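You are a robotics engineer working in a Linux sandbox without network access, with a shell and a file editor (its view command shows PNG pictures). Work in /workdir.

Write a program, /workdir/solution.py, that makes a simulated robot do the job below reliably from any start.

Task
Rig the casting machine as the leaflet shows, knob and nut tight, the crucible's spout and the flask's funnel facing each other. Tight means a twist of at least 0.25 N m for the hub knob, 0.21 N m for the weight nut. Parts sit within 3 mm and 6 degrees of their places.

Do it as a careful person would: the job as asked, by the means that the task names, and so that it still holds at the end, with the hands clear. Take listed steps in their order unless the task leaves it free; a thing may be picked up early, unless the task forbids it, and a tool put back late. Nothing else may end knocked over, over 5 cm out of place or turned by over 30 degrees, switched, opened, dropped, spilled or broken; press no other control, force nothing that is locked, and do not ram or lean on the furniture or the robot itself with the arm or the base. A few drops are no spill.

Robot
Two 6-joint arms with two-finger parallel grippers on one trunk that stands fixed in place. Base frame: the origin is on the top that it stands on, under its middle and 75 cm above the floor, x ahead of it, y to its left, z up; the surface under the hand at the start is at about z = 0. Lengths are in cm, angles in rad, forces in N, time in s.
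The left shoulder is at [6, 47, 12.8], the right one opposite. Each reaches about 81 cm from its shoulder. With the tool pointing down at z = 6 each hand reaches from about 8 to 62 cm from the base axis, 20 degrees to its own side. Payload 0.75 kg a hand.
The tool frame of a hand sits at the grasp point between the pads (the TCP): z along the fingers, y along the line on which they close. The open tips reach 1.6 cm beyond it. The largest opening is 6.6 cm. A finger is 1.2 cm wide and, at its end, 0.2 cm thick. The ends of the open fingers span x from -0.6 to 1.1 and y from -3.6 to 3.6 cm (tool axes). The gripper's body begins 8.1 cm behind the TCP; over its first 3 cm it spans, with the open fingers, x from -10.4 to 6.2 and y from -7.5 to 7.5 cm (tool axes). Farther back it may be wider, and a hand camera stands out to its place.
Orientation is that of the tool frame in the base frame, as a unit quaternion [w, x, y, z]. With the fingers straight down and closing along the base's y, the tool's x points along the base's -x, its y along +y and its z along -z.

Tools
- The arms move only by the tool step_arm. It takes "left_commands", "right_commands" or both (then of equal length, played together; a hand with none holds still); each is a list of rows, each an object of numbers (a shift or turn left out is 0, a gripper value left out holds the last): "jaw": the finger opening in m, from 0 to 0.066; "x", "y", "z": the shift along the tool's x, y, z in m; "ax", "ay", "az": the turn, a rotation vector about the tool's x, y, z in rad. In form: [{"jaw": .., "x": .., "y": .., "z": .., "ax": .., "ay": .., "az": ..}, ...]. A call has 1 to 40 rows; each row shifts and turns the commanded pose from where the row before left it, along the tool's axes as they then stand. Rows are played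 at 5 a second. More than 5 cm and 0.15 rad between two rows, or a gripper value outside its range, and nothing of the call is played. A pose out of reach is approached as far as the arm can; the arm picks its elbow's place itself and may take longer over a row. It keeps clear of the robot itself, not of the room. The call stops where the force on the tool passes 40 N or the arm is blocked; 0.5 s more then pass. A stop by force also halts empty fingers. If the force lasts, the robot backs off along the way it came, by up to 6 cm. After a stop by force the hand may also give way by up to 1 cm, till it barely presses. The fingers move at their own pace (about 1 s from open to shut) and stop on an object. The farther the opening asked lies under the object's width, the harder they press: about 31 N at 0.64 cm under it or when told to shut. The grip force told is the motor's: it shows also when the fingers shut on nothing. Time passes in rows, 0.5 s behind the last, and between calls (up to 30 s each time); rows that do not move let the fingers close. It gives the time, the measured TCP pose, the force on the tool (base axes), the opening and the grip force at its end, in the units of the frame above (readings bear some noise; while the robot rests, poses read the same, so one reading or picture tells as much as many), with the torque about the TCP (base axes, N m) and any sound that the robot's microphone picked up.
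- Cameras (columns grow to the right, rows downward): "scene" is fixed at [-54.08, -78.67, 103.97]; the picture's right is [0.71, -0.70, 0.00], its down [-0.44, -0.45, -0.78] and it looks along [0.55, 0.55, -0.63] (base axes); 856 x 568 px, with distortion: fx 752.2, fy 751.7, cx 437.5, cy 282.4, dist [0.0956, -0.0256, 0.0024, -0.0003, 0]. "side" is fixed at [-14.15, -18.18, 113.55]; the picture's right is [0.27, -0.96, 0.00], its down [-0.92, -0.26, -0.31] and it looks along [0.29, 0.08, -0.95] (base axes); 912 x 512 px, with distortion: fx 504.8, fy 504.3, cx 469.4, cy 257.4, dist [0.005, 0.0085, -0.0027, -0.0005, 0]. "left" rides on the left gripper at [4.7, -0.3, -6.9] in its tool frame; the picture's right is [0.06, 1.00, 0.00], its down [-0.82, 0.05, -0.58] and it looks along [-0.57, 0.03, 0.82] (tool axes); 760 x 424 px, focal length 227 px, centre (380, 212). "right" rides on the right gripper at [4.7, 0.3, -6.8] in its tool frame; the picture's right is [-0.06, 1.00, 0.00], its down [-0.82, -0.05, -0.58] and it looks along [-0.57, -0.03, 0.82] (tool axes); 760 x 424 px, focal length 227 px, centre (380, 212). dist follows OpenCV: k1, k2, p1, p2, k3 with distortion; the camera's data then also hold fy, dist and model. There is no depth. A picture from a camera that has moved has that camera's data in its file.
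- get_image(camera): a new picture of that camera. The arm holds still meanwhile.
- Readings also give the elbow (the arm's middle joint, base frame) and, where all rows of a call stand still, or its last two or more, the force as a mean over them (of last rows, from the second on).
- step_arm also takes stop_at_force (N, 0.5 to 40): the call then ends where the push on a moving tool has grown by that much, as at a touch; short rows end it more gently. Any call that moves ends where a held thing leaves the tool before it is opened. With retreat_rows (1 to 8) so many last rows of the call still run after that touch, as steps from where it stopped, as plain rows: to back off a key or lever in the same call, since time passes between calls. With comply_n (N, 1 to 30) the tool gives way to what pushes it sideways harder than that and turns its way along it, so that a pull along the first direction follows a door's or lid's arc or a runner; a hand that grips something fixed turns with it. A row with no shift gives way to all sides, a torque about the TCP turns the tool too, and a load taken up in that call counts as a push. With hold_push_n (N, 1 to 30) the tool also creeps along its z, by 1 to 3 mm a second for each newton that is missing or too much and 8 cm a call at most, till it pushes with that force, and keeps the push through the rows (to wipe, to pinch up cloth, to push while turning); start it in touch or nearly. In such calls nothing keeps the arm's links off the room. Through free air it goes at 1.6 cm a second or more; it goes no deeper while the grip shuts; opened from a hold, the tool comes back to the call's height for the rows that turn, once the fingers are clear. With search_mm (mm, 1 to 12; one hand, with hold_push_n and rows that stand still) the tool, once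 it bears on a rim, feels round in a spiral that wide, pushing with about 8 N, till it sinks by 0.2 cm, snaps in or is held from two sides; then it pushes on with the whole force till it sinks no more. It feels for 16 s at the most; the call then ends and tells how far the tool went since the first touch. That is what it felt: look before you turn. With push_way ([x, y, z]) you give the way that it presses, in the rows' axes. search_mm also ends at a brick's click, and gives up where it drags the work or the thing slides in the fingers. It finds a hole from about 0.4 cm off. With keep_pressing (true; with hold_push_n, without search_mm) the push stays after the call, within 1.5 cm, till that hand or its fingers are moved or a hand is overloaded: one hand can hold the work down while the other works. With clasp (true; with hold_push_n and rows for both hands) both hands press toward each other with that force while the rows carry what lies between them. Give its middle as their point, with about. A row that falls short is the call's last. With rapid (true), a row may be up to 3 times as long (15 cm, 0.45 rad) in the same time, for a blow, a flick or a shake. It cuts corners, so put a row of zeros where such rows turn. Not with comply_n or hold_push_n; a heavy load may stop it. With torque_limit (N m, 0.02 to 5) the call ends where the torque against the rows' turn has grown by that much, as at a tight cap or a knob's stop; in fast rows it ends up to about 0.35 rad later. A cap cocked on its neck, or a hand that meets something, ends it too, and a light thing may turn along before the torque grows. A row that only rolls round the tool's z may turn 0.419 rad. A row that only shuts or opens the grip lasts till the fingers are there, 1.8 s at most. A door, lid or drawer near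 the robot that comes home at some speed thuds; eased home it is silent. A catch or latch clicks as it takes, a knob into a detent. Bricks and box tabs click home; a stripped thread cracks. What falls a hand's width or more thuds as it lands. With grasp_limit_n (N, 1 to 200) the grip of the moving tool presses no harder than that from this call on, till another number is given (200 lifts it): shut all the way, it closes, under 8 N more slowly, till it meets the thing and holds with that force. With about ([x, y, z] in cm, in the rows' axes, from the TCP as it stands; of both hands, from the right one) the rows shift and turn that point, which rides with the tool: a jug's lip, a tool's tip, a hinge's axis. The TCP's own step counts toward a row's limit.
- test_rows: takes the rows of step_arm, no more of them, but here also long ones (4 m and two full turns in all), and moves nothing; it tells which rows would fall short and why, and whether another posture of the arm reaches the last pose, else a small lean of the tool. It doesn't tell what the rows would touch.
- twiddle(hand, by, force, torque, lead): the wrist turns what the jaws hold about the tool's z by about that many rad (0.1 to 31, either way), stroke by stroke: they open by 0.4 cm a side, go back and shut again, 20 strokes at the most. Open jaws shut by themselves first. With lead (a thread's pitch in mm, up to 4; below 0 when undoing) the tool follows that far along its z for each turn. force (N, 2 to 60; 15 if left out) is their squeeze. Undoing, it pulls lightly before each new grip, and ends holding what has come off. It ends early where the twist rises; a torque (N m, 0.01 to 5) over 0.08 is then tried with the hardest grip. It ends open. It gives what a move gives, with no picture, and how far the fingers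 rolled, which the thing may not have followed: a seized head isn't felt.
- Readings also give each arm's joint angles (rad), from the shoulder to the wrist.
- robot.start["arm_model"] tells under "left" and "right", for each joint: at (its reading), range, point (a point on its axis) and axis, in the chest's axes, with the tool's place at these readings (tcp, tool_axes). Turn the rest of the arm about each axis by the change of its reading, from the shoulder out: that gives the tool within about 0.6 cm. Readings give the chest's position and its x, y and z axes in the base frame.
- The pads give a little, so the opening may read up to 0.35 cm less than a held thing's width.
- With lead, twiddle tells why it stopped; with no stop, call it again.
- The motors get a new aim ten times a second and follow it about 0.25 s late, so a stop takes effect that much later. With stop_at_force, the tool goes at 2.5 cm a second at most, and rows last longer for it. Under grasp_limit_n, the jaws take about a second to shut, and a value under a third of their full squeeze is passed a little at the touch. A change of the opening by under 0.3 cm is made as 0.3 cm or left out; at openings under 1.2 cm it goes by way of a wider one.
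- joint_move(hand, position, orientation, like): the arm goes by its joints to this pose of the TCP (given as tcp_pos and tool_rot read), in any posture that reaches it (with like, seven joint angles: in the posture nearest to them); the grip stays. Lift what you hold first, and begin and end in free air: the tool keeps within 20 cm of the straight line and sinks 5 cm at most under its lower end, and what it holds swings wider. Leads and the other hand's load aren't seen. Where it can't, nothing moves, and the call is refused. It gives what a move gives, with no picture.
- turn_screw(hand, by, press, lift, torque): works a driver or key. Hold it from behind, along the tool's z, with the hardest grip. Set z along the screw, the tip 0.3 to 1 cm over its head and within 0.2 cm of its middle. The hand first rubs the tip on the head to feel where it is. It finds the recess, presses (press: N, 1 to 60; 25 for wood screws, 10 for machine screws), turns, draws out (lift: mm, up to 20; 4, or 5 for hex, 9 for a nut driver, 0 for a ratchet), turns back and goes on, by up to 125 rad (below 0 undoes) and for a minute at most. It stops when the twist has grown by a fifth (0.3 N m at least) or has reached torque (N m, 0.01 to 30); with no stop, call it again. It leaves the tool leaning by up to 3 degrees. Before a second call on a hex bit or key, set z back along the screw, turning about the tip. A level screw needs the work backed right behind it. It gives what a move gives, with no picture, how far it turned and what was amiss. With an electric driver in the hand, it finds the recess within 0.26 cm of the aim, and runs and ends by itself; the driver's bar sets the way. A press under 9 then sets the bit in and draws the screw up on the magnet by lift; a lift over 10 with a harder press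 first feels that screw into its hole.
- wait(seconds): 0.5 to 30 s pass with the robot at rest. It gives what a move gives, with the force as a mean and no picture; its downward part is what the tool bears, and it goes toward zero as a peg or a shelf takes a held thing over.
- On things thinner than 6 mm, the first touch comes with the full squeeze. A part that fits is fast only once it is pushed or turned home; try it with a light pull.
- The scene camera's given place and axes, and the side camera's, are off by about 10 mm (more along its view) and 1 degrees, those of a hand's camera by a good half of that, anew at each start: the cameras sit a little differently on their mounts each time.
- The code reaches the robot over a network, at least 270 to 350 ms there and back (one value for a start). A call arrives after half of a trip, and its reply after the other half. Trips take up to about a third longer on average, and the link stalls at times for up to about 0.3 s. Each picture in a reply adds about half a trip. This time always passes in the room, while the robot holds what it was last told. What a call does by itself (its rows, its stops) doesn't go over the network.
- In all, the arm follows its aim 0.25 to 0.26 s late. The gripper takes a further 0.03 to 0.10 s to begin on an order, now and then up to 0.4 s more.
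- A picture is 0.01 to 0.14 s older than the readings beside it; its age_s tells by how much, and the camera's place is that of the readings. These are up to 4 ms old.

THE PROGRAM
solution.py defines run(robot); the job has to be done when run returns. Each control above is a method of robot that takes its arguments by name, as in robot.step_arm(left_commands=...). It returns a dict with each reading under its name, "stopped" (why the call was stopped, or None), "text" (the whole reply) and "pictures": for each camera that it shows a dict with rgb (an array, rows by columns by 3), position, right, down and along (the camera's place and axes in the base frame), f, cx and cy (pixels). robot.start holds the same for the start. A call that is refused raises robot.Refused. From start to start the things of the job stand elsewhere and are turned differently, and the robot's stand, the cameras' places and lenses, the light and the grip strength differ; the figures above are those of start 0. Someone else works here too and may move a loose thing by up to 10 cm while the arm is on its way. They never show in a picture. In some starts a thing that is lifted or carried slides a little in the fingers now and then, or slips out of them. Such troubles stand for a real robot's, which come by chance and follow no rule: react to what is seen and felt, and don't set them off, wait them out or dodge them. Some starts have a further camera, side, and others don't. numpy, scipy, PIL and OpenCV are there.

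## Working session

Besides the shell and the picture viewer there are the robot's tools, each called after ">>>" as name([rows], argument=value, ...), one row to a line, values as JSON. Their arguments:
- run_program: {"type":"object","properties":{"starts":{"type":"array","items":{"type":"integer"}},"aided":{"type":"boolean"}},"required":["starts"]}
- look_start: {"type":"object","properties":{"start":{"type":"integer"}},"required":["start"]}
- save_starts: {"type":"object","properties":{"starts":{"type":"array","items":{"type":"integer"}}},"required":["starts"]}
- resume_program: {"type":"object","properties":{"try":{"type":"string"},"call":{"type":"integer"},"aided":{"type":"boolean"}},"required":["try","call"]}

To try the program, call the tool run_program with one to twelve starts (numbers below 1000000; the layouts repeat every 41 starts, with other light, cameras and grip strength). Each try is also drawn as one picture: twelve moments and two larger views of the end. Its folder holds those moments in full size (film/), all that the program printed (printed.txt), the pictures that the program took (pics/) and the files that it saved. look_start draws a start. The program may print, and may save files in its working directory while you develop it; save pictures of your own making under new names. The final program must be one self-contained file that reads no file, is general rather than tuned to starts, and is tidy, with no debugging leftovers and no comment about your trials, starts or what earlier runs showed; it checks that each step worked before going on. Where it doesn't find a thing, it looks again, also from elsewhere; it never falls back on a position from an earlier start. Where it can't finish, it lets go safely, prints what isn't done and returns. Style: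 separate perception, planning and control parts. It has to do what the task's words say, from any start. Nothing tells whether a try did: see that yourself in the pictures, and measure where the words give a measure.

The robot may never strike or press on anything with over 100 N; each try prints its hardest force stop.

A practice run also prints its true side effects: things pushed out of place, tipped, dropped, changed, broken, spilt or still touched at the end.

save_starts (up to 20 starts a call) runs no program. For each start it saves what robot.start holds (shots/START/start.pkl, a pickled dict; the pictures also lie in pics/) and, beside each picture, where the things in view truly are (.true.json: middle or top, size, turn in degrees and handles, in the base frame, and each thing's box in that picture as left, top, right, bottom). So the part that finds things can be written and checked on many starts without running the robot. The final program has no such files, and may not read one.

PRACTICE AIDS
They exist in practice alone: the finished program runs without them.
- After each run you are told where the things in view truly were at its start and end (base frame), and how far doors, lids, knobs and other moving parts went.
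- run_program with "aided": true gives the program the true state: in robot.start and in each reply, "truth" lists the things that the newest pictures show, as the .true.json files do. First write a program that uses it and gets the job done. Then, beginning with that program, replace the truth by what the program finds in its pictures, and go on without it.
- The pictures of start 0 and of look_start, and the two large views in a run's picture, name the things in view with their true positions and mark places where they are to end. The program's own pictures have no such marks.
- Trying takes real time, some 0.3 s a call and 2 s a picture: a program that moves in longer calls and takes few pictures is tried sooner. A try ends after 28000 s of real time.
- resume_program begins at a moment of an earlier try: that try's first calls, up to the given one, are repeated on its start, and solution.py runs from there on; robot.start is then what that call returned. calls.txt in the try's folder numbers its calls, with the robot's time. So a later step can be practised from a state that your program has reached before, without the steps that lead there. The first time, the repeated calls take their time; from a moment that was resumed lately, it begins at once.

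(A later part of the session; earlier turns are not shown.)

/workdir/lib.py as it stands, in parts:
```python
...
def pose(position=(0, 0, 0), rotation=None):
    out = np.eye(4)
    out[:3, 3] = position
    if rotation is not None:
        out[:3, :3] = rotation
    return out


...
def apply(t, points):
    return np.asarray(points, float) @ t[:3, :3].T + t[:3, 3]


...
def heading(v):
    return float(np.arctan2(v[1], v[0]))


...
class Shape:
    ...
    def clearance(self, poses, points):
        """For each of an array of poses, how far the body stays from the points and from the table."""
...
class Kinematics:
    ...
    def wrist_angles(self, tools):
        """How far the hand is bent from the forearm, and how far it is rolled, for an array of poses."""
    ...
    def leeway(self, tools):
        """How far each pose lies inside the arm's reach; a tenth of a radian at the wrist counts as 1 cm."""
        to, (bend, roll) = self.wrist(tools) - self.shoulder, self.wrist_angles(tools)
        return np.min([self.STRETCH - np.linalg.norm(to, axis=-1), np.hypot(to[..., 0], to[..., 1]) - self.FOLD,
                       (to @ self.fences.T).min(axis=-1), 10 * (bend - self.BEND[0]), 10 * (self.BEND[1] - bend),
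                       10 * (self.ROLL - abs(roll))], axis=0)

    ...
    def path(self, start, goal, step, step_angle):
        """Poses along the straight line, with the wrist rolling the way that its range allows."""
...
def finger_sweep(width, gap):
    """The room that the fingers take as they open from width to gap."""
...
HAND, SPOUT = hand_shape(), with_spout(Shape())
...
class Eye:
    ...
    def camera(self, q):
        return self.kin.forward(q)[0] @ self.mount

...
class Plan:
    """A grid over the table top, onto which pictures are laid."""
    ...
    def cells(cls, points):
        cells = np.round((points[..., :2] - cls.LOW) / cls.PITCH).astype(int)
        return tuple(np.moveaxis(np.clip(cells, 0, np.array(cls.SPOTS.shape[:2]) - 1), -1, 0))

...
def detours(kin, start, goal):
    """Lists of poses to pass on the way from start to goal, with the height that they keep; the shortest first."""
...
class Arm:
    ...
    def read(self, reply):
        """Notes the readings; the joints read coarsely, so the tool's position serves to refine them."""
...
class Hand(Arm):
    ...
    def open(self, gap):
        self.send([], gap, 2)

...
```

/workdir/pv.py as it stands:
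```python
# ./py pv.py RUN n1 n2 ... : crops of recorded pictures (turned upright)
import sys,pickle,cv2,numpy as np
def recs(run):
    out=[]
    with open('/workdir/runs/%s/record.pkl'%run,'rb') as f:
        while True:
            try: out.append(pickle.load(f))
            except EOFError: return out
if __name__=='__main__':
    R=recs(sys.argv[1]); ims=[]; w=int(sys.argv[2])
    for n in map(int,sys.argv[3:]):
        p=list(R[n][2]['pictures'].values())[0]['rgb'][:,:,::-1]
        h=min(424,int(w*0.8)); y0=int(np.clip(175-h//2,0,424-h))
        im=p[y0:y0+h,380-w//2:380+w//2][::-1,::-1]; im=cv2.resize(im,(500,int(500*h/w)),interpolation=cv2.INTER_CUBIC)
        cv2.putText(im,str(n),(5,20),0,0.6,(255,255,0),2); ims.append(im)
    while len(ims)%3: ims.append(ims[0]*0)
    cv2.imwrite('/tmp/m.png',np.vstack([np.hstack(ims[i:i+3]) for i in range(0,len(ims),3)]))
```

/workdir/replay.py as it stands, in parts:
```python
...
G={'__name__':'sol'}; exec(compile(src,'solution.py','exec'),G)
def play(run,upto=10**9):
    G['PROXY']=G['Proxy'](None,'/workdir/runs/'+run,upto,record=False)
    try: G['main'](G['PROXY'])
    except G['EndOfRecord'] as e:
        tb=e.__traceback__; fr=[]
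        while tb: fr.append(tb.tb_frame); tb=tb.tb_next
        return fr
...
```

View /tmp/m.png

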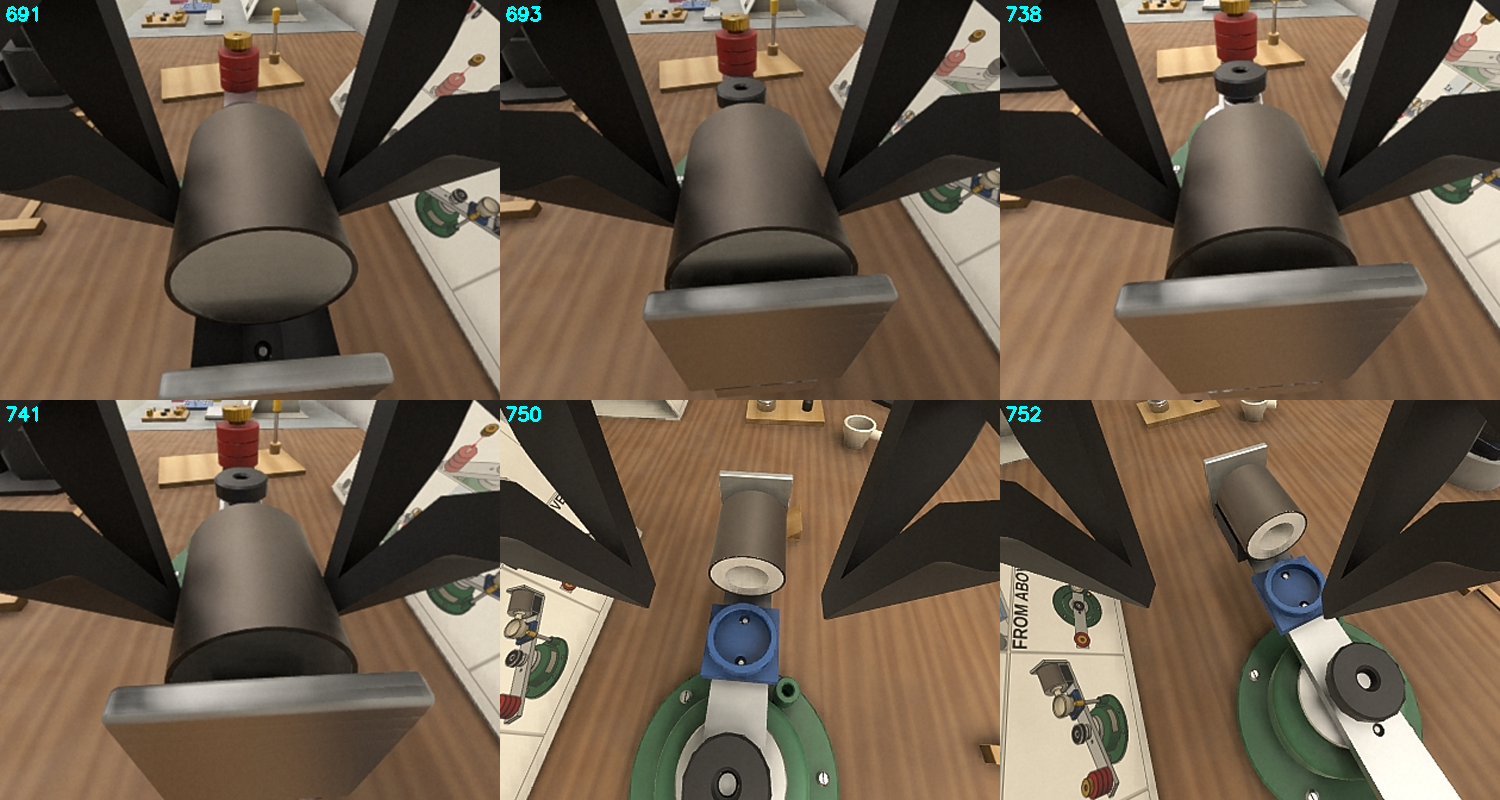

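```bash
cd /workdir && grep -E "^\[(69[2-9]|7[0-3][0-9])\]" runs/031_start19/log.txt | grep steer | sed -E 's/ +/ /g' | cut -c1-100 | awk 'NR%3==1'; cat jl.py; ./py jl.py 031_start19 right 688 746 | cut -c1-170 | awk 'NR<8 || NR%4==0 || NR>44'
```

```text
[693] steer [ 1. 1.3 -12.7] gap 4.91/33 F [ 0.4 -0. -1.9] Tz 0.04 j5 -0.63
[696] steer [ 0.5 -0.4 -10.8] gap 4.91/33 F [-1.6 -2.6 -2.6] Tz 0.00 j5 -0.63
[699] steer [-0.6 -0.8 -7.7] gap 4.91/33 F [ 0.5 0.6 -1.7] Tz 0.00 j5 -0.63
[702] steer [ -0. 0.2 -10.1] gap 4.91/33 F [-2. -3.3 -3.2] Tz 0.00 j5 -0.63
[705] steer [ -0.7 -1.5 -10. ] gap 4.91/33 F [ 0.8 1. -1.4] Tz -0.03 j5 -0.62
[708] steer [ 1.1 -0.3 -6.9] gap 4.91/33 F [ 0.1 0.1 -1.8] Tz -0.02 j5 -0.63
[711] steer [-0.1 0.9 -6.6] gap 4.91/32 F [-0.8 -1.4 -2.7] Tz 0.02 j5 -0.63
[714] steer [-0.1 -1.7 -6.4] gap 4.91/34 F [ 1.5 1.5 -1.4] Tz 0.01 j5 -0.63
[717] steer [ 0.6 -0.6 -8.3] gap 4.91/33 F [-2.1 -3.2 -3. ] Tz 0.01 j5 -0.63
[720] steer [-1. -0.7 -8.1] gap 4.91/33 F [ 0.8 1.1 -1.8] Tz -0.01 j5 -0.63
[723] steer [ 0.2 0.1 -7.2] gap 4.91/33 F [-0.6 -0.8 -2.2] Tz 0.03 j5 -0.63
[726] steer [ 0.3 0.1 -4.2] gap 4.91/33 F [ 1.3 1.3 -1.7] Tz -0.01 j5 -0.63
[729] steer [-0.1 -0.3 -3.5] gap 4.91/33 F [ 0.4 0.8 -1.8] Tz 0.04 j5 -0.63
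[732] steer [ 0.5 0.8 -1.2] gap 4.91/33 F [-0.7 -2. -2. ] Tz 0.01 j5 -0.63
[735] steer [-0.5 -1.1 -0.3] gap 4.91/33 F [-1.1 -1.4 1.2] Tz -0.02 j5 -0.63
# ./py jl.py RUN side first last : joint changes, commanded and read (mrad)
from lib import *
from pv import recs
import sys
np.set_printoptions(precision=0,suppress=True,linewidth=190)
R=recs(sys.argv[1]); side=sys.argv[2]; K=Kinematics(R[0],side)
q=np.array(R[0][side+'_joint angles'])[K.JOINTS]
f=lambda v:' '.join('%4.0f'%(1e3*x) for x in v)
for n in range(1,min(int(sys.argv[4])+1,len(R))):
    name,kw,r=R[n]
    if name!='step_arm' or side+'_commands' not in kw: continue
    q1=np.array(r[side+'_joint angles'])[K.JOINTS]
    if n>=int(sys.argv[3]):
        t=K.forward(q)[0]; a=q; A=[]
        for row in kw[side+'_commands']:
            t=t@pose([100*row.get(k,0) for k in 'xyz'],turn([row.get(k,0) for k in('ax','ay','az')])); a=K.solve(t,a); A.append(a-q)
        A=np.array(A)
        print(n,'cmd',f(A[-1]),'| min',f(A.min(0)),'| max',f(A.max(0)),'| got',f(q1-q))
    q=q1
688 cmd    1  -68  -51  -13   83   35 | min    1  -68  -51  -13   18   15 | max    1  -32  -20   -6   83   35 | got    0  -35  -45  -14   91   32
690 cmd  285  404 -976 -109  197 1549 | min   -1 -112 -978 -109   63   19 | max  285  404  -35   -5  401 1574 | got  290  385 -976 -128  206 1560
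692 cmd  -15  -57  172   17 -102  -19 | min  -31  -92  162    9 -112  -37 | max  -15  -57  172   17 -102  -19 | got  -16  -61  176   18 -117  -30
694 cmd   -0    0    0   -0   -5   -0 | min   -0    0    0   -0   -5   -0 | max   -0    0    0   -0   -2   -0 | got    0   11  -15    0    9    2
695 cmd   -0    0    0   -1   -2   -0 | min   -0    0    0   -1   -2   -0 | max   -0    0    0   -1   -1   -0 | got    2    2    0    0    0    0
696 cmd   -0   -0   -0   -2   -1   -0 | min   -0   -0   -0   -2   -1   -0 | max   -0   -0   -0   -1   -0   -0 | got    0    0    0    0   -2    0
697 cmd   -0   -0   -0   -2    0   -0 | min   -0   -0   -0   -2    0   -0 | max   -0   -0   -0   -1    0   -0 | got    0    0   -2    0    0    0
698 cmd   -0   -0   -0   -2    1   -0 | min   -0   -0   -0   -2    0   -0 | max   -0   -0   -0   -1    1   -0 | got    0    0   -2   -2    4    0
702 cmd   -0    0    0    2   -2    0 | min   -0    0    0    1   -2    0 | max   -0    0    0    2   -1    0 | got    0    0   -5    0    2    0
706 cmd    0   -0    0   -1    4   -0 | min    0   -0    0   -1    2   -0 | max    0   -0    0   -0    4   -0 | got    0    0    5    5    2   -5
710 cmd    0    0    0    2   -2    0 | min    0    0    0    1   -2    0 | max    0    0    0    2   -1    0 | got    0    0    0    0    0    0
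714 cmd   -0    0    0    1   -2    0 | min   -0    0    0    1   -2    0 | max   -0    0    0    1   -1    0 | got    0    0    2    5  -12    0
718 cmd   -0   -0   -0   -3    0   -0 | min   -0   -0   -0   -3    0   -0 | max   -0   -0   -0   -1    0   -0 | got    0    0   -2    0    0    0
722 cmd    0   -0    0    1    3    0 | min    0   -0    0    1    1    0 | max    0   -0    0    1    3    0 | got    0    0    0    4    5    0
726 cmd   -0    2    0   -1    1   -0 | min   -0    1    0   -1    0   -0 | max   -0    2    0   -0    1   -0 | got    0    0    4    0   -4    0
730 cmd    0    2   -0   -0    1    0 | min    0    1   -0   -0    0    0 | max    0    2   -0   -0    1    0 | got    0    0    0    0    0    0
734 cmd    0    2    0    1    0    0 | min    0    1    0    0    0    0 | max    0    2    0    1    0    0 | got    0    2   -3    0   -2    0
735 cmd   -0    1    0   -0    3   -0 | min   -0    1    0   -0    1   -0 | max   -0    1    0   -0    3   -0 | got    0    0    0    0   -2    0
736 cmd    0   -0    0   -0   -0    0 | min   -0   -0   -0  -12  -12   -0 | max    0    0    0   12   12    0 | got    1    4   -3    4    2    0
737 cmd    0    2   -0    0   -0    0 | min    0    1   -0    0   -0    0 | max    0    2   -0    0   -0    0 | got    0    0   -2    0    0    0
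739 cmd    1  -43   46   18  -52  -26 | min    1  -43   33   17  -52  -26 | max    1  -43   46   18  -39  -24 | got    0  -16   35    5  -44  -17
740 cmd   -0    1   12    1  -13   -2 | min   -0    0    3    0  -13   -2 | max   -0    1   12    1   -3   -1 | got    0   -7   14    2  -15   -4
742 cmd    1   14  -38   -8   12    6 | min    1   14  -38   -8   12    6 | max    1   14  -38   -8   12    6 | got    0   -2  -21   -4   10    2
743 cmd   -8  -30   17   -0   -4  -10 | min   -8  -30  -21   -6   -4  -10 | max   -1  -16   17   -0   10    0 | got    0   -3   14    0   -9  -12
744 cmd    8   26  -24   -4    6    0 | min    8   26  -24   -4    6    0 | max    8   26  -24   -4    6    0 | got    0    0   -7    2    2    0
745 cmd    0    0    0    0    0    0 | min    0    0    0    0    0    0 | max    0    0    0    0    0    0 | got    0    0   -4   -4   -2    0
746 cmd  -20  -73  -90   -4  138   11 | min  -20  -73  -90   -5   28    1 | max   -7  -27  -27   -4  138   11 | got  -12  -67  -78    0  136    7
```

```bash
cd /workdir && cat replay.py; cat /tmp/t.py | head -20; ./py pv.py 031_start6 300 995 997; cp /tmp/m.png /tmp/m6.png; ./py pv.py 031_start16 760 55 57 61;  python3 -c "
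import cv2,numpy as np
a=cv2.imread('/tmp/m6.png');b=cv2.imread('/tmp/m.png');cv2.imwrite('/tmp/m.png',np.vstack([a,b]))"
```

```text
# ./py replay.py RUN [upto] : runs solution.py offline on a record
import sys
src=open('/workdir/solution.py').read()
G={'__name__':'sol'}; exec(compile(src,'solution.py','exec'),G)
def play(run,upto=10**9):
    G['PROXY']=G['Proxy'](None,'/workdir/runs/'+run,upto,record=False)
    try: G['main'](G['PROXY'])
    except G['EndOfRecord'] as e:
        tb=e.__traceback__; fr=[]
        while tb: fr.append(tb.tb_frame); tb=tb.tb_next
        return fr
if __name__=='__main__': play(sys.argv[1],*map(int,sys.argv[2:]))
import sys,pickle
from pv import recs
R=recs(sys.argv[1]); name=sys.argv[2]
last=None
for n,r in enumerate(R):
    r=r if n==0 else r[2]
    for t in r.get('truth') or []:
        if name in t['name']:
            s=(t['name'],t['centre'],t['yaw'],t.get('tilt'))
            if s!=last and n<int(sys.argv[3]): print(n,s)
            last=sTraceback (most recent call last):
  File "/workdir/pv.py", line 12, in <module>
    p=list(R[n][2]['pictures'].values())[0]['rgb'][:,:,::-1]
      ~~~~~~~~~~~~~~~~~~~~~~~~~~~~~~~~~~^^^
IndexError: list index out of range
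```

View /tmp/m.png

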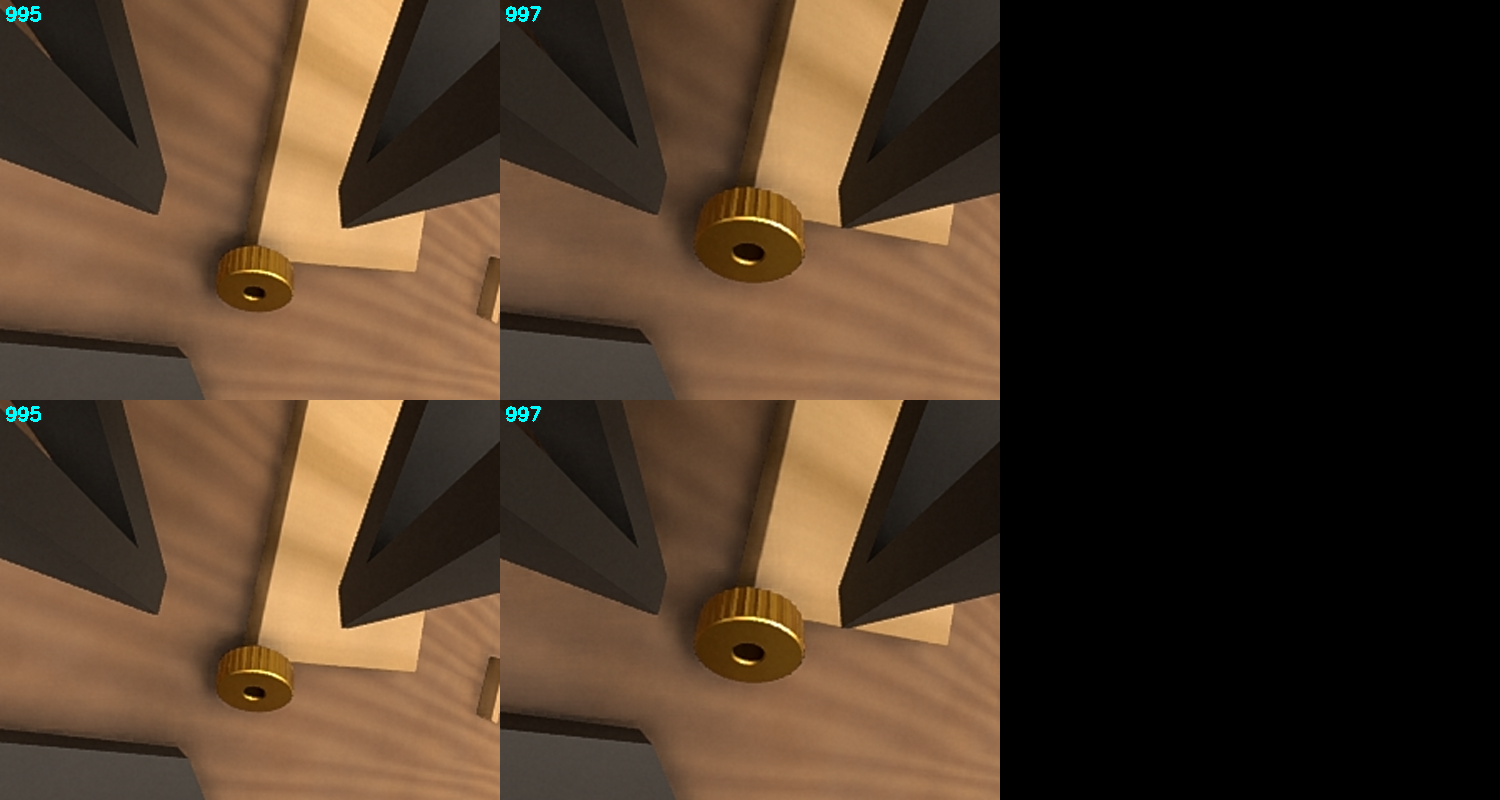

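```bash
cd /workdir && grep -E "search weight nut" runs/031_start6/log.txt | sed -E 's/ +/ /g' | cut -c1-170 | uniq | awk '{printf "%s %s %s %s | ", $1,$5,$6,$8} END{print ""}' | fold -w 220; cat > /tmp/s6.py <<'E'
import sys; sys.argv=['x']
exec(open('/workdir/replay.py').read().split("if __name__")[0])
import numpy as np
ex=G['examine']; 
def spy(shots,kind,spot,yaw,tilts,others=()):
    f=ex(shots,kind,spot,yaw,tilts,others)
    if kind.name=='weight nut' and np.hypot(spot[0]-20,spot[1]-41)<5 and G['PROXY'].n>36: print(G['PROXY'].n,spot,tilts,'%.2f %.2f %d'%(f.support,f.cover,f.count),f.pose[:3,3],'%.2f'%G['tilt'](f.pose),[np.linalg.norm(s.camera[:3,3]-spot).round() for s in G['best_views'](shots,spot,5)])
    return f
G['examine']=spy; G['D']=lambda *a:None
play('031_start6',75)
E
time ./py /tmp/s6.py
```

```text
[44] [ 34.9 0. | [49] [ 16. 0.] | [53] [ 16. 0.] | [58] [16. 12. [] | [62] [16. 36. [] | [67] [ 35. 0.] | [71] [ 35. 0.] | [76] [35. 12. [] | [80] [35. 36. [] | [85] [ 54. 0.] | [89] [ 54. 0.] | [94] [54. 12. [] | [98] [
54. 36. [] | [588] [31.55 9.8 ] | [593] [ 34.9 0. | [598] [ 16. 0.] | [602] [ 16. 0.] | [607] [16. 12. [] | [611] [16. 36. [] | [616] [ 35. 0.] | [620] [ 35. 0.] | [625] [35. 12. [] | [629] [35. 36. [] | [634] [ 54. 0.] 
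| [638] [ 54. 0.] | [643] [54. 12. [] | [647] [54. 36. [] | [655] [21.85 -5.15 ] | [659] [23.1 9.46 ] | [663] [31.7 9.93 ] | [668] [ 34.9 0. | [673] [ 16. 0.] | [677] [ 16. 0.] | [682] [16. 12. [] | [686] [16. 36. [] | [
691] [ 35. 0.] | [695] [ 35. 0.] | [700] [35. 12. [] | [704] [35. 36. [] | [709] [ 54. 0.] | [713] [ 54. 0.] | [718] [54. 12. [] | [722] [54. 36. [] | [730] [21.85 -5.15 ] | [734] [23.13 9.62 ] | [738] [31.7 9.93 ] | [74
3] [ 34.9 0. | [748] [ 16. 0.] | [752] [ 16. 0.] | [757] [16. 12. [] | [761] [16. 36. [] | [766] [ 35. 0.] | [770] [ 35. 0.] | [775] [35. 12. [] | [779] [35. 36. [] | [789] [ 54. 0.] | [789] [ 54. 0.] | [793] [ 54. 0.] |
 [798] [54. 12. [] | [802] [54. 36. [] | [810] [21.85 -5.15 ] | [814] [23.13 9.69 ] | [818] [31.77 10.02 ] | [823] [ 34.9 0. | [828] [ 16. 0.] | [832] [ 16. 0.] | [837] [16. 12. [] | [841] [16. 36. [] | [846] [ 35. 0.] |
 [850] [ 35. 0.] | [855] [35. 12. [] | [859] [35. 36. [] | [864] [ 54. 0.] | [868] [ 54. 0.] | [873] [54. 12. [] | [877] [54. 36. [] | [885] [21.85 -5.15 ] | [889] [23.13 9.69 ] | [893] [31.77 10.02 ] | [898] [ 34.9 0. |
 [903] [ 16. 0.] | [907] [ 16. 0.] | [912] [16. 12. [] | [916] [16. 36. [] | [921] [ 35. 0.] | [925] [ 35. 0.] | [930] [35. 12. [] | [934] [35. 36. [] | [939] [ 54. 0.] | [943] [ 54. 0.] | [948] [54. 12. [] | [952] [54. 
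36. [] | [960] [21.85 -5.15 ] | [964] [23.13 9.69 ] | [968] [31.77 10.02 ] | [973] [ 34.9 0. | [978] [ 16. 0.] | [982] [ 16. 0.] | [987] [16. 12. [] | [993] [16. 36. [True] | 
58 [19.  36.5  4. ] [0] 0.28 0.41 204 [19.73 37.4   2.16] 0.00 [np.float64(30.0), np.float64(29.0)]
58 [19.  36.5  4. ] [0.35, 3.141592653589793, 0.7, 1.1, 1.57, 2.0, 2.5] 0.38 0.40 229 [18.46 37.13  2.33] 1.07 [np.float64(30.0), np.float64(29.0)]
62 [20.  41.   1.6] [0] 0.42 0.55 259 [19.86 40.6  -0.23] 0.00 [np.float64(35.0), np.float64(24.0), np.float64(21.0)]
62 [19.5 38.5  1.6] [0] 0.34 0.42 343 [19.74 39.81  0.25] 0.00 [np.float64(20.0), np.float64(33.0), np.float64(22.0), np.float64(32.0)]
62 [20.  41.   1.6] [0.35, 3.141592653589793, 0.7, 1.1, 1.57, 2.0, 2.5] 0.47 0.91 209 [20.8  40.3   1.02] 1.10 [np.float64(35.0), np.float64(24.0), np.float64(21.0)]
62 [19.5 38.5  1.6] [0.35, 3.141592653589793, 0.7, 1.1, 1.57, 2.0, 2.5] 0.37 0.60 306 [20.27 40.28  1.8 ] 2.00 [np.float64(20.0), np.float64(33.0), np.float64(22.0), np.float64(32.0)]
62 [20.  41.5  1. ] [0] 0.40 0.61 254 [19.91 40.76 -0.32] 0.00 [np.float64(36.0), np.float64(24.0), np.float64(22.0)]
62 [19.  38.5  4. ] [0] 0.33 0.39 298 [19.58 39.6   0.34] 0.00 [np.float64(18.0), np.float64(20.0), np.float64(32.0)]
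62 [21.5 43.5  1. ] [0] 0.37 0.77 191 [20.69 42.2  -0.89] 0.00 [np.float64(38.0), np.float64(26.0)]
62 [20.  41.5  1. ] [0.35, 3.141592653589793, 0.7, 1.1, 1.57, 2.0, 2.5] 0.46 0.92 210 [20.81 40.33  1.01] 1.10 [np.float64(36.0), np.float64(24.0), np.float64(22.0)]
62 [19.  38.5  4. ] [0.35, 3.141592653589793, 0.7, 1.1, 1.57, 2.0, 2.5] 0.38 0.62 255 [20.26 40.27  1.77] 1.98 [np.float64(18.0), np.float64(20.0), np.float64(32.0)]
real	0m32.907s
user	0m32.955s
sys	0m0.132s
```

```bash
cd /workdir && cat > /tmp/s16.py <<'E'
import sys; sys.argv=['x']
exec(open('/workdir/replay.py').read().split("if __name__")[0])
import numpy as np
globals().update({k:v for k,v in G.items() if k not in ('run',) and not k.startswith('__')})
G['D']=lambda *a:None
rt=G['route']; last=[]
def spy(*a):
    r=rt(*a)
    if r is None and not last: last.append(a)
    return r
G['route']=spy
fr=play('031_start16',63)
job=[f.f_locals['job'] for f in fr if 'job' in f.f_locals][0]; S=job.scene
kin,start,goal,obstacles,gap,load=last[0]
print('start',start[:3,3],start[:3,2],heading(start[:3,0]),'goal',goal[:3,3],goal[:3,2],heading(goal[:3,0]),kin.leeway(start),kin.leeway(goal),kin.wrist_angles(start),kin.wrist_angles(goal))
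print('bar',(start@load[1])[:3,3],heading((start@load[1])[:3,0]),(goal@load[1])[:3,3],heading((goal@load[1])[:3,0]))
bodies=[(HAND,np.eye(4)),(finger_sweep(0.0,4.0),np.eye(4)),load]
for stops,h in detours(kin,start,goal):
    legs=zip([start]+stops,stops+[goal])
    poses=np.array([t for a,b in legs if np.abs(a-b).max()>1e-3 for t in kin.path(a,b,2.5,0.105)])
    r=[s.clearance(poses@l,obstacles) for s,l in bodies]
    print(h,len(poses),'strain %.1f'%kin.leeway(poses).min(),[('%.1f@%d'%(x.min(),x.argmin())) for x in r],[s[:3,3].round() for s in stops][:2])
    if h==28 and len(stops)==4: break
H=S.heights
im=cv2.applyColorMap((np.sqrt(H/27)*255).astype(np.uint8),cv2.COLORMAP_TURBO); im[H==0]=40
for sh,wh in [t.body for t in S.things]+[(load[0],goal@load[1])]:
    ij=Plan.cells(apply(wh,sh.skin)); im[ij]=im[ij]//2+127
cv2.imwrite('/tmp/m.png',cv2.resize(im[::-1,::-1],None,fx=3,fy=3,interpolation=0))
E
time ./py /tmp/s16.py
```

```text
Trouble: the left arm has no free way
start [45.97 10.88  4.51] [-0.05 -0.47 -0.88] 1.77852231782747 goal [57.23 44.1   4.33] [ 0.38 -0.27 -0.89] 2.318374887927367 6.846576433681026 3.9793183037685957 (np.float64(0.9846576433681026), np.float64(-1.0786333013207234)) (np.float64(0.6979318303768596), np.float64(-1.1747069063048572))
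bar [46.03  7.62  2.19] 1.7061409649918602 [59.62 41.88  2.  ] 2.3561944883828034
0 15 strain 4.0 ['-0.6@10', '-0.6@5', '-0.6@6'] []
12 22 strain 4.0 ['0.8@7', '0.9@9', '-0.6@8'] [array([46., 11.,  5.]), array([46., 11., 12.])]
12 23 strain 4.0 ['1.6@0', '2.2@14', '-0.6@11'] [array([46., 11.,  5.]), array([46., 11., 12.])]
12 26 strain 4.0 ['1.6@0', '-0.6@16', '-0.6@15'] [array([46., 11.,  5.]), array([46., 11., 12.])]
16 25 strain 4.0 ['1.6@0', '2.3@24', '-0.6@11'] [array([46., 11.,  5.]), array([46., 11., 16.])]
16 26 strain 4.0 ['1.6@0', '2.3@25', '-0.6@13'] [array([46., 11.,  5.]), array([46., 11., 16.])]
16 29 strain 4.0 ['1.6@0', '2.3@28', '-0.5@17'] [array([46., 11.,  5.]), array([46., 11., 16.])]
20 29 strain 4.0 ['1.5@0', '2.3@28', '-0.6@14'] [array([46., 11.,  5.]), array([46., 11., 20.])]
20 30 strain 4.0 ['1.5@0', '2.3@29', '-0.6@16'] [array([46., 11.,  5.]), array([46., 11., 20.])]
20 33 strain 4.0 ['1.5@0', '2.3@32', '-0.5@20'] [array([46., 11.,  5.]), array([46., 11., 20.])]
24 31 strain 2.7 ['1.6@0', '2.3@30', '-0.6@16'] [array([46., 11.,  5.]), array([46., 11., 24.])]
24 32 strain 2.7 ['1.6@0', '2.3@31', '-0.5@18'] [array([46., 11.,  5.]), array([46., 11., 24.])]
24 35 strain 2.7 ['1.6@0', '2.3@34', '-0.4@22'] [array([46., 11.,  5.]), array([46., 11., 24.])]
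28 35 strain 0.6 ['1.6@0', '2.3@34', '-0.6@18'] [array([46., 11.,  5.]), array([46., 11., 28.])]
28 36 strain 0.6 ['1.6@0', '2.3@35', '-0.6@20'] [array([46., 11.,  5.]), array([46., 11., 28.])]
real	0m26.853s
user	0m26.890s
sys	0m0.147s
```

View /tmp/m.png

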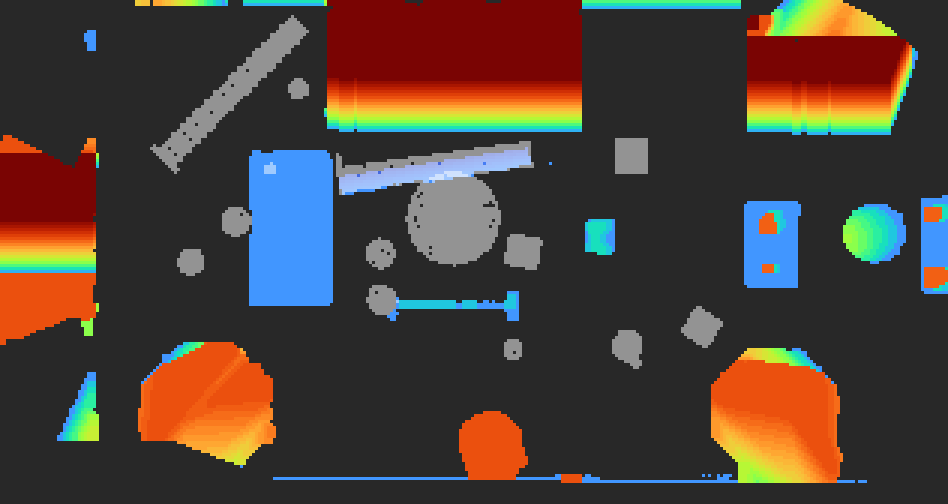

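```bash
cd /workdir && cat src/b2_kinematics.py; sed -n 1,115p src/a_head.py; cat sub.py
```

```text
class Kinematics:
    """One arm's chain of six turning joints, from the model that the robot gives."""

    JOINTS = [0, 1, 3, 4, 5, 6]
    STRETCH, FOLD, SWING, BEND, ROLL = 59.6, 17.0, (-1.0, 1.333), (0.3, 2.12), 2.93

    def __init__(self, start, side):
        model = start["arm_model"][side]
        chest = pose(start["chest position"], np.array(start["chest axes"]).T)
        self.rest = np.array(model["at"])[self.JOINTS]
        self.points = apply(chest, np.array(model["point"])[self.JOINTS])
        self.axes = unit(np.array(model["axis"])[self.JOINTS] @ chest[:3, :3].T)
        self.tool = chest @ pose(model["tcp"], Rotation.from_matrix(np.array(model["tool_axes"]).T).as_matrix())
        self.shoulder = self.points[1]
        self.upper, self.fore, self.hand = np.linalg.norm(np.diff([*self.points[[1, 2, 4]], self.tool[:3, 3]], axis=0), axis=1)

    def corrected(self, errors):
        """This chain with six offsets of its joints, a shift and a lean of its foot, and a misplaced tool."""
        foot = nudged(pose(self.shoulder), np.r_[errors[6:11], 0]) @ pose(-self.shoulder)
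        true = copy.copy(self)
        true.rest, true.points, true.axes = self.rest - errors[:6], apply(foot, self.points), self.axes @ foot[:3, :3].T
        true.tool = foot @ self.tool @ nudged(np.eye(4), errors[11:])
        true.shoulder = true.points[1]
        return true

    def forward(self, q):
        """The tool's pose and the Jacobian at joint angles q."""
        t = np.eye(4)
        axes, points = [], []
        for axis, point, change in zip(self.axes, self.points, q - self.rest):
            axes.append(t[:3, :3] @ axis)
            points.append(apply(t, point))
            r = turn(axis * change)
            t = t @ pose(point - r @ point, r)
        t = t @ self.tool
        return t, np.vstack([np.cross(axes, t[:3, 3] - np.array(points)).T, np.array(axes).T])

    def solve(self, goal, q):
        """Joint angles for a tool pose, starting from the nearby posture q."""
        q = np.array(q, float)
        for _ in range(25):
            t, jacobian = self.forward(q)
            error = np.r_[goal[:3, 3] - t[:3, 3], rotvec_of(goal[:3, :3] @ t[:3, :3].T)]
            if np.abs(error).max() < 1e-5:
                break
            q += np.clip(np.linalg.solve(jacobian.T @ jacobian + 1e-6 * np.eye(6), jacobian.T @ error), -0.2, 0.2)
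        return q

    def wrist(self, tools):
        return tools[..., :3, 3] - self.hand * tools[..., :3, 2]

    def bearing(self, tool):
        return heading(self.wrist(tool) - self.shoulder)

    @property
    def fences(self):
        """The normals of the two upright planes through the shoulder past which the arm would meet the robot's body."""
        inward = unit(np.cross(self.axes[0], self.points[4] - self.shoulder))
        return np.array([way * turn(self.axes[0] * (limit - self.rest[0])) @ inward for way, limit in zip((1, -1), self.SWING)])

    def wrist_angles(self, tools):
        """How far the hand is bent from the forearm, and how far it is rolled, for an array of poses."""
        to = self.wrist(tools) - self.shoulder
        span, out = np.linalg.norm(to, axis=-1), np.hypot(to[..., 0], to[..., 1])
        cosine = (span ** 2 + self.fore ** 2 - self.upper ** 2) / (2 * span * self.fore)
        slope = np.arctan2(out, to[..., 2]) + np.arccos(np.clip(cosine, -1, 1))
        forearm = unit(to * [1, 1, 0]) * np.sin(slope)[..., None] + Z * np.cos(slope)[..., None]
        x, y, z = np.moveaxis(np.einsum("...i,...ij->...j", forearm, tools[..., :3, :3]), -1, 0)
        return np.arccos(np.clip(z, -1, 1)), np.arctan2(-y, -x)

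    def leeway(self, tools):
        """How far each pose lies inside the arm's reach; a tenth of a radian at the wrist counts as 1 cm."""
        to, (bend, roll) = self.wrist(tools) - self.shoulder, self.wrist_angles(tools)
        return np.min([self.STRETCH - np.linalg.norm(to, axis=-1), np.hypot(to[..., 0], to[..., 1]) - self.FOLD,
                       (to @ self.fences.T).min(axis=-1), 10 * (bend - self.BEND[0]), 10 * (self.BEND[1] - bend),
                       10 * (self.ROLL - abs(roll))], axis=0)

    def roll(self, tool):
        """How far the tool is turned about the vertical from the arm's own plane."""
        wrist_roll = self.wrist_angles(tool)[1]
        return wrist_roll + wrap(yaw_and_lean(tool)[0] - self.bearing(tool) - wrist_roll)

    def path(self, start, goal, step, step_angle):
        """Poses along the straight line, with the wrist rolling the way that its range allows."""
        lean0, lean1 = yaw_and_lean(start)[1], yaw_and_lean(goal)[1]
        roll0, roll1 = self.roll(start), self.roll(goal)
        swept = abs(roll1 - roll0 + wrap(self.bearing(goal) - self.bearing(start))) + np.linalg.norm(lean1 - lean0)
        count = int(max(1, np.ceil(np.linalg.norm(goal[:3, 3] - start[:3, 3]) / step), np.ceil(swept / step_angle)))
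        poses = []
        for s in np.arange(1, count + 1) / count:
            position, lean = (1 - s) * start[:3, 3] + s * goal[:3, 3], (1 - s) * lean0 + s * lean1
            bearing = self.bearing(tool_pose(position, 0, lean))
            poses.append(tool_pose(position, bearing + (1 - s) * roll0 + s * roll1, lean))
        return poses
"""Rigs the centrifugal casting machine as its leaflet shows.

Lengths are in cm, angles in rad unless a name says otherwise; a pose is a 4 x 4 matrix.
"""
import collections
import contextlib
import copy
import functools
import itertools

import cv2
import numpy as np
from scipy.spatial import ConvexHull, cKDTree
from scipy.spatial.transform import Rotation

cv2.setNumThreads(1)


# ======================================================================================
# Geometry
# ======================================================================================

X, Y, Z = np.eye(3)
FINGERS_DOWN = np.diag([-1.0, 1.0, -1.0])


def unit(v):
    v = np.asarray(v, float)
    return v / np.maximum(np.linalg.norm(v, axis=-1, keepdims=True), 1e-12)


def wrap(angle):
    return (angle + np.pi) % (2 * np.pi) - np.pi


def turn(rotvec):
    return cv2.Rodrigues(np.asarray(rotvec, float))[0]


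def rotvec_of(matrix):
    return Rotation.from_matrix(matrix[:3, :3]).as_rotvec()


def pose(position=(0, 0, 0), rotation=None):
    out = np.eye(4)
    out[:3, 3] = position
    if rotation is not None:
        out[:3, :3] = rotation
    return out


def inverse(t):
    return pose(-t[:3, :3].T @ t[:3, 3], t[:3, :3].T)


def apply(t, points):
    return np.asarray(points, float) @ t[:3, :3].T + t[:3, 3]


def shifted(t, shift):
    return pose(t[:3, 3] + shift, t[:3, :3])


def lifted(poses, by):
    return pose(by * Z) @ poses


def backed(tools, by):
    """Tool poses drawn back along their own axes."""
    return tools @ pose(-by * Z)


def nudged(t, change):
    """A pose shifted, and turned about its own origin, by six numbers in the outer axes."""
    return pose(t[:3, 3] + change[:3], turn(change[3:]) @ t[:3, :3])


def carried(lever):
    """The matrix that turns a body's nudge into the nudge of a point at the lever's end."""
    return np.block([[np.eye(3), np.cross(np.eye(3), lever).T], [np.zeros((3, 3)), np.eye(3)]])


def difference(a, b):
    return np.r_[a[:3, 3] - b[:3, 3], rotvec_of(a[:3, :3] @ b[:3, :3].T)]


def swing(a, b):
    """The least rotation that takes direction a to direction b, as a rotation vector."""
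    axis = np.cross(unit(a), unit(b))
    angle = np.arctan2(np.linalg.norm(axis), unit(a) @ unit(b))
    if np.linalg.norm(axis) < 1e-9:
        axis = np.cross(a, X if abs(unit(a)[0]) < 0.9 else Y)
    return unit(axis) * angle


def angle_between(a, b):
    return float(np.linalg.norm(swing(a, b)))


def heading(v):
    return float(np.arctan2(v[1], v[0]))


def tilt(t):
    return angle_between(t[:3, 2], Z)


def tool_pose(position, yaw, lean=(0, 0, 0)):
    """Fingers down, turned by yaw about the vertical and then leaned by a rotation vector."""
    return pose(position, turn(lean) @ turn(yaw * Z) @ FINGERS_DOWN)


def yaw_and_lean(tool):
    lean = swing(-Z, tool[:3, 2])
    return heading(turn(-lean) @ -tool[:3, 0]), lean
def sub(f,a,b):
    p='/workdir/src/'+f; s=open(p).read()
    assert s.count(a)==1,(f,s.count(a),a[:70])
    open(p,'w').write(s.replace(a,b))
def between(f,a,z,b):
    p='/workdir/src/'+f; s=open(p).read()
    assert s.count(a)==1,(f,s.count(a),a[:70])
    i=s.index(a); j=s.index(z,i) if z else len(s)
    open(p,'w').write(s[:i]+b+s[j:])
```

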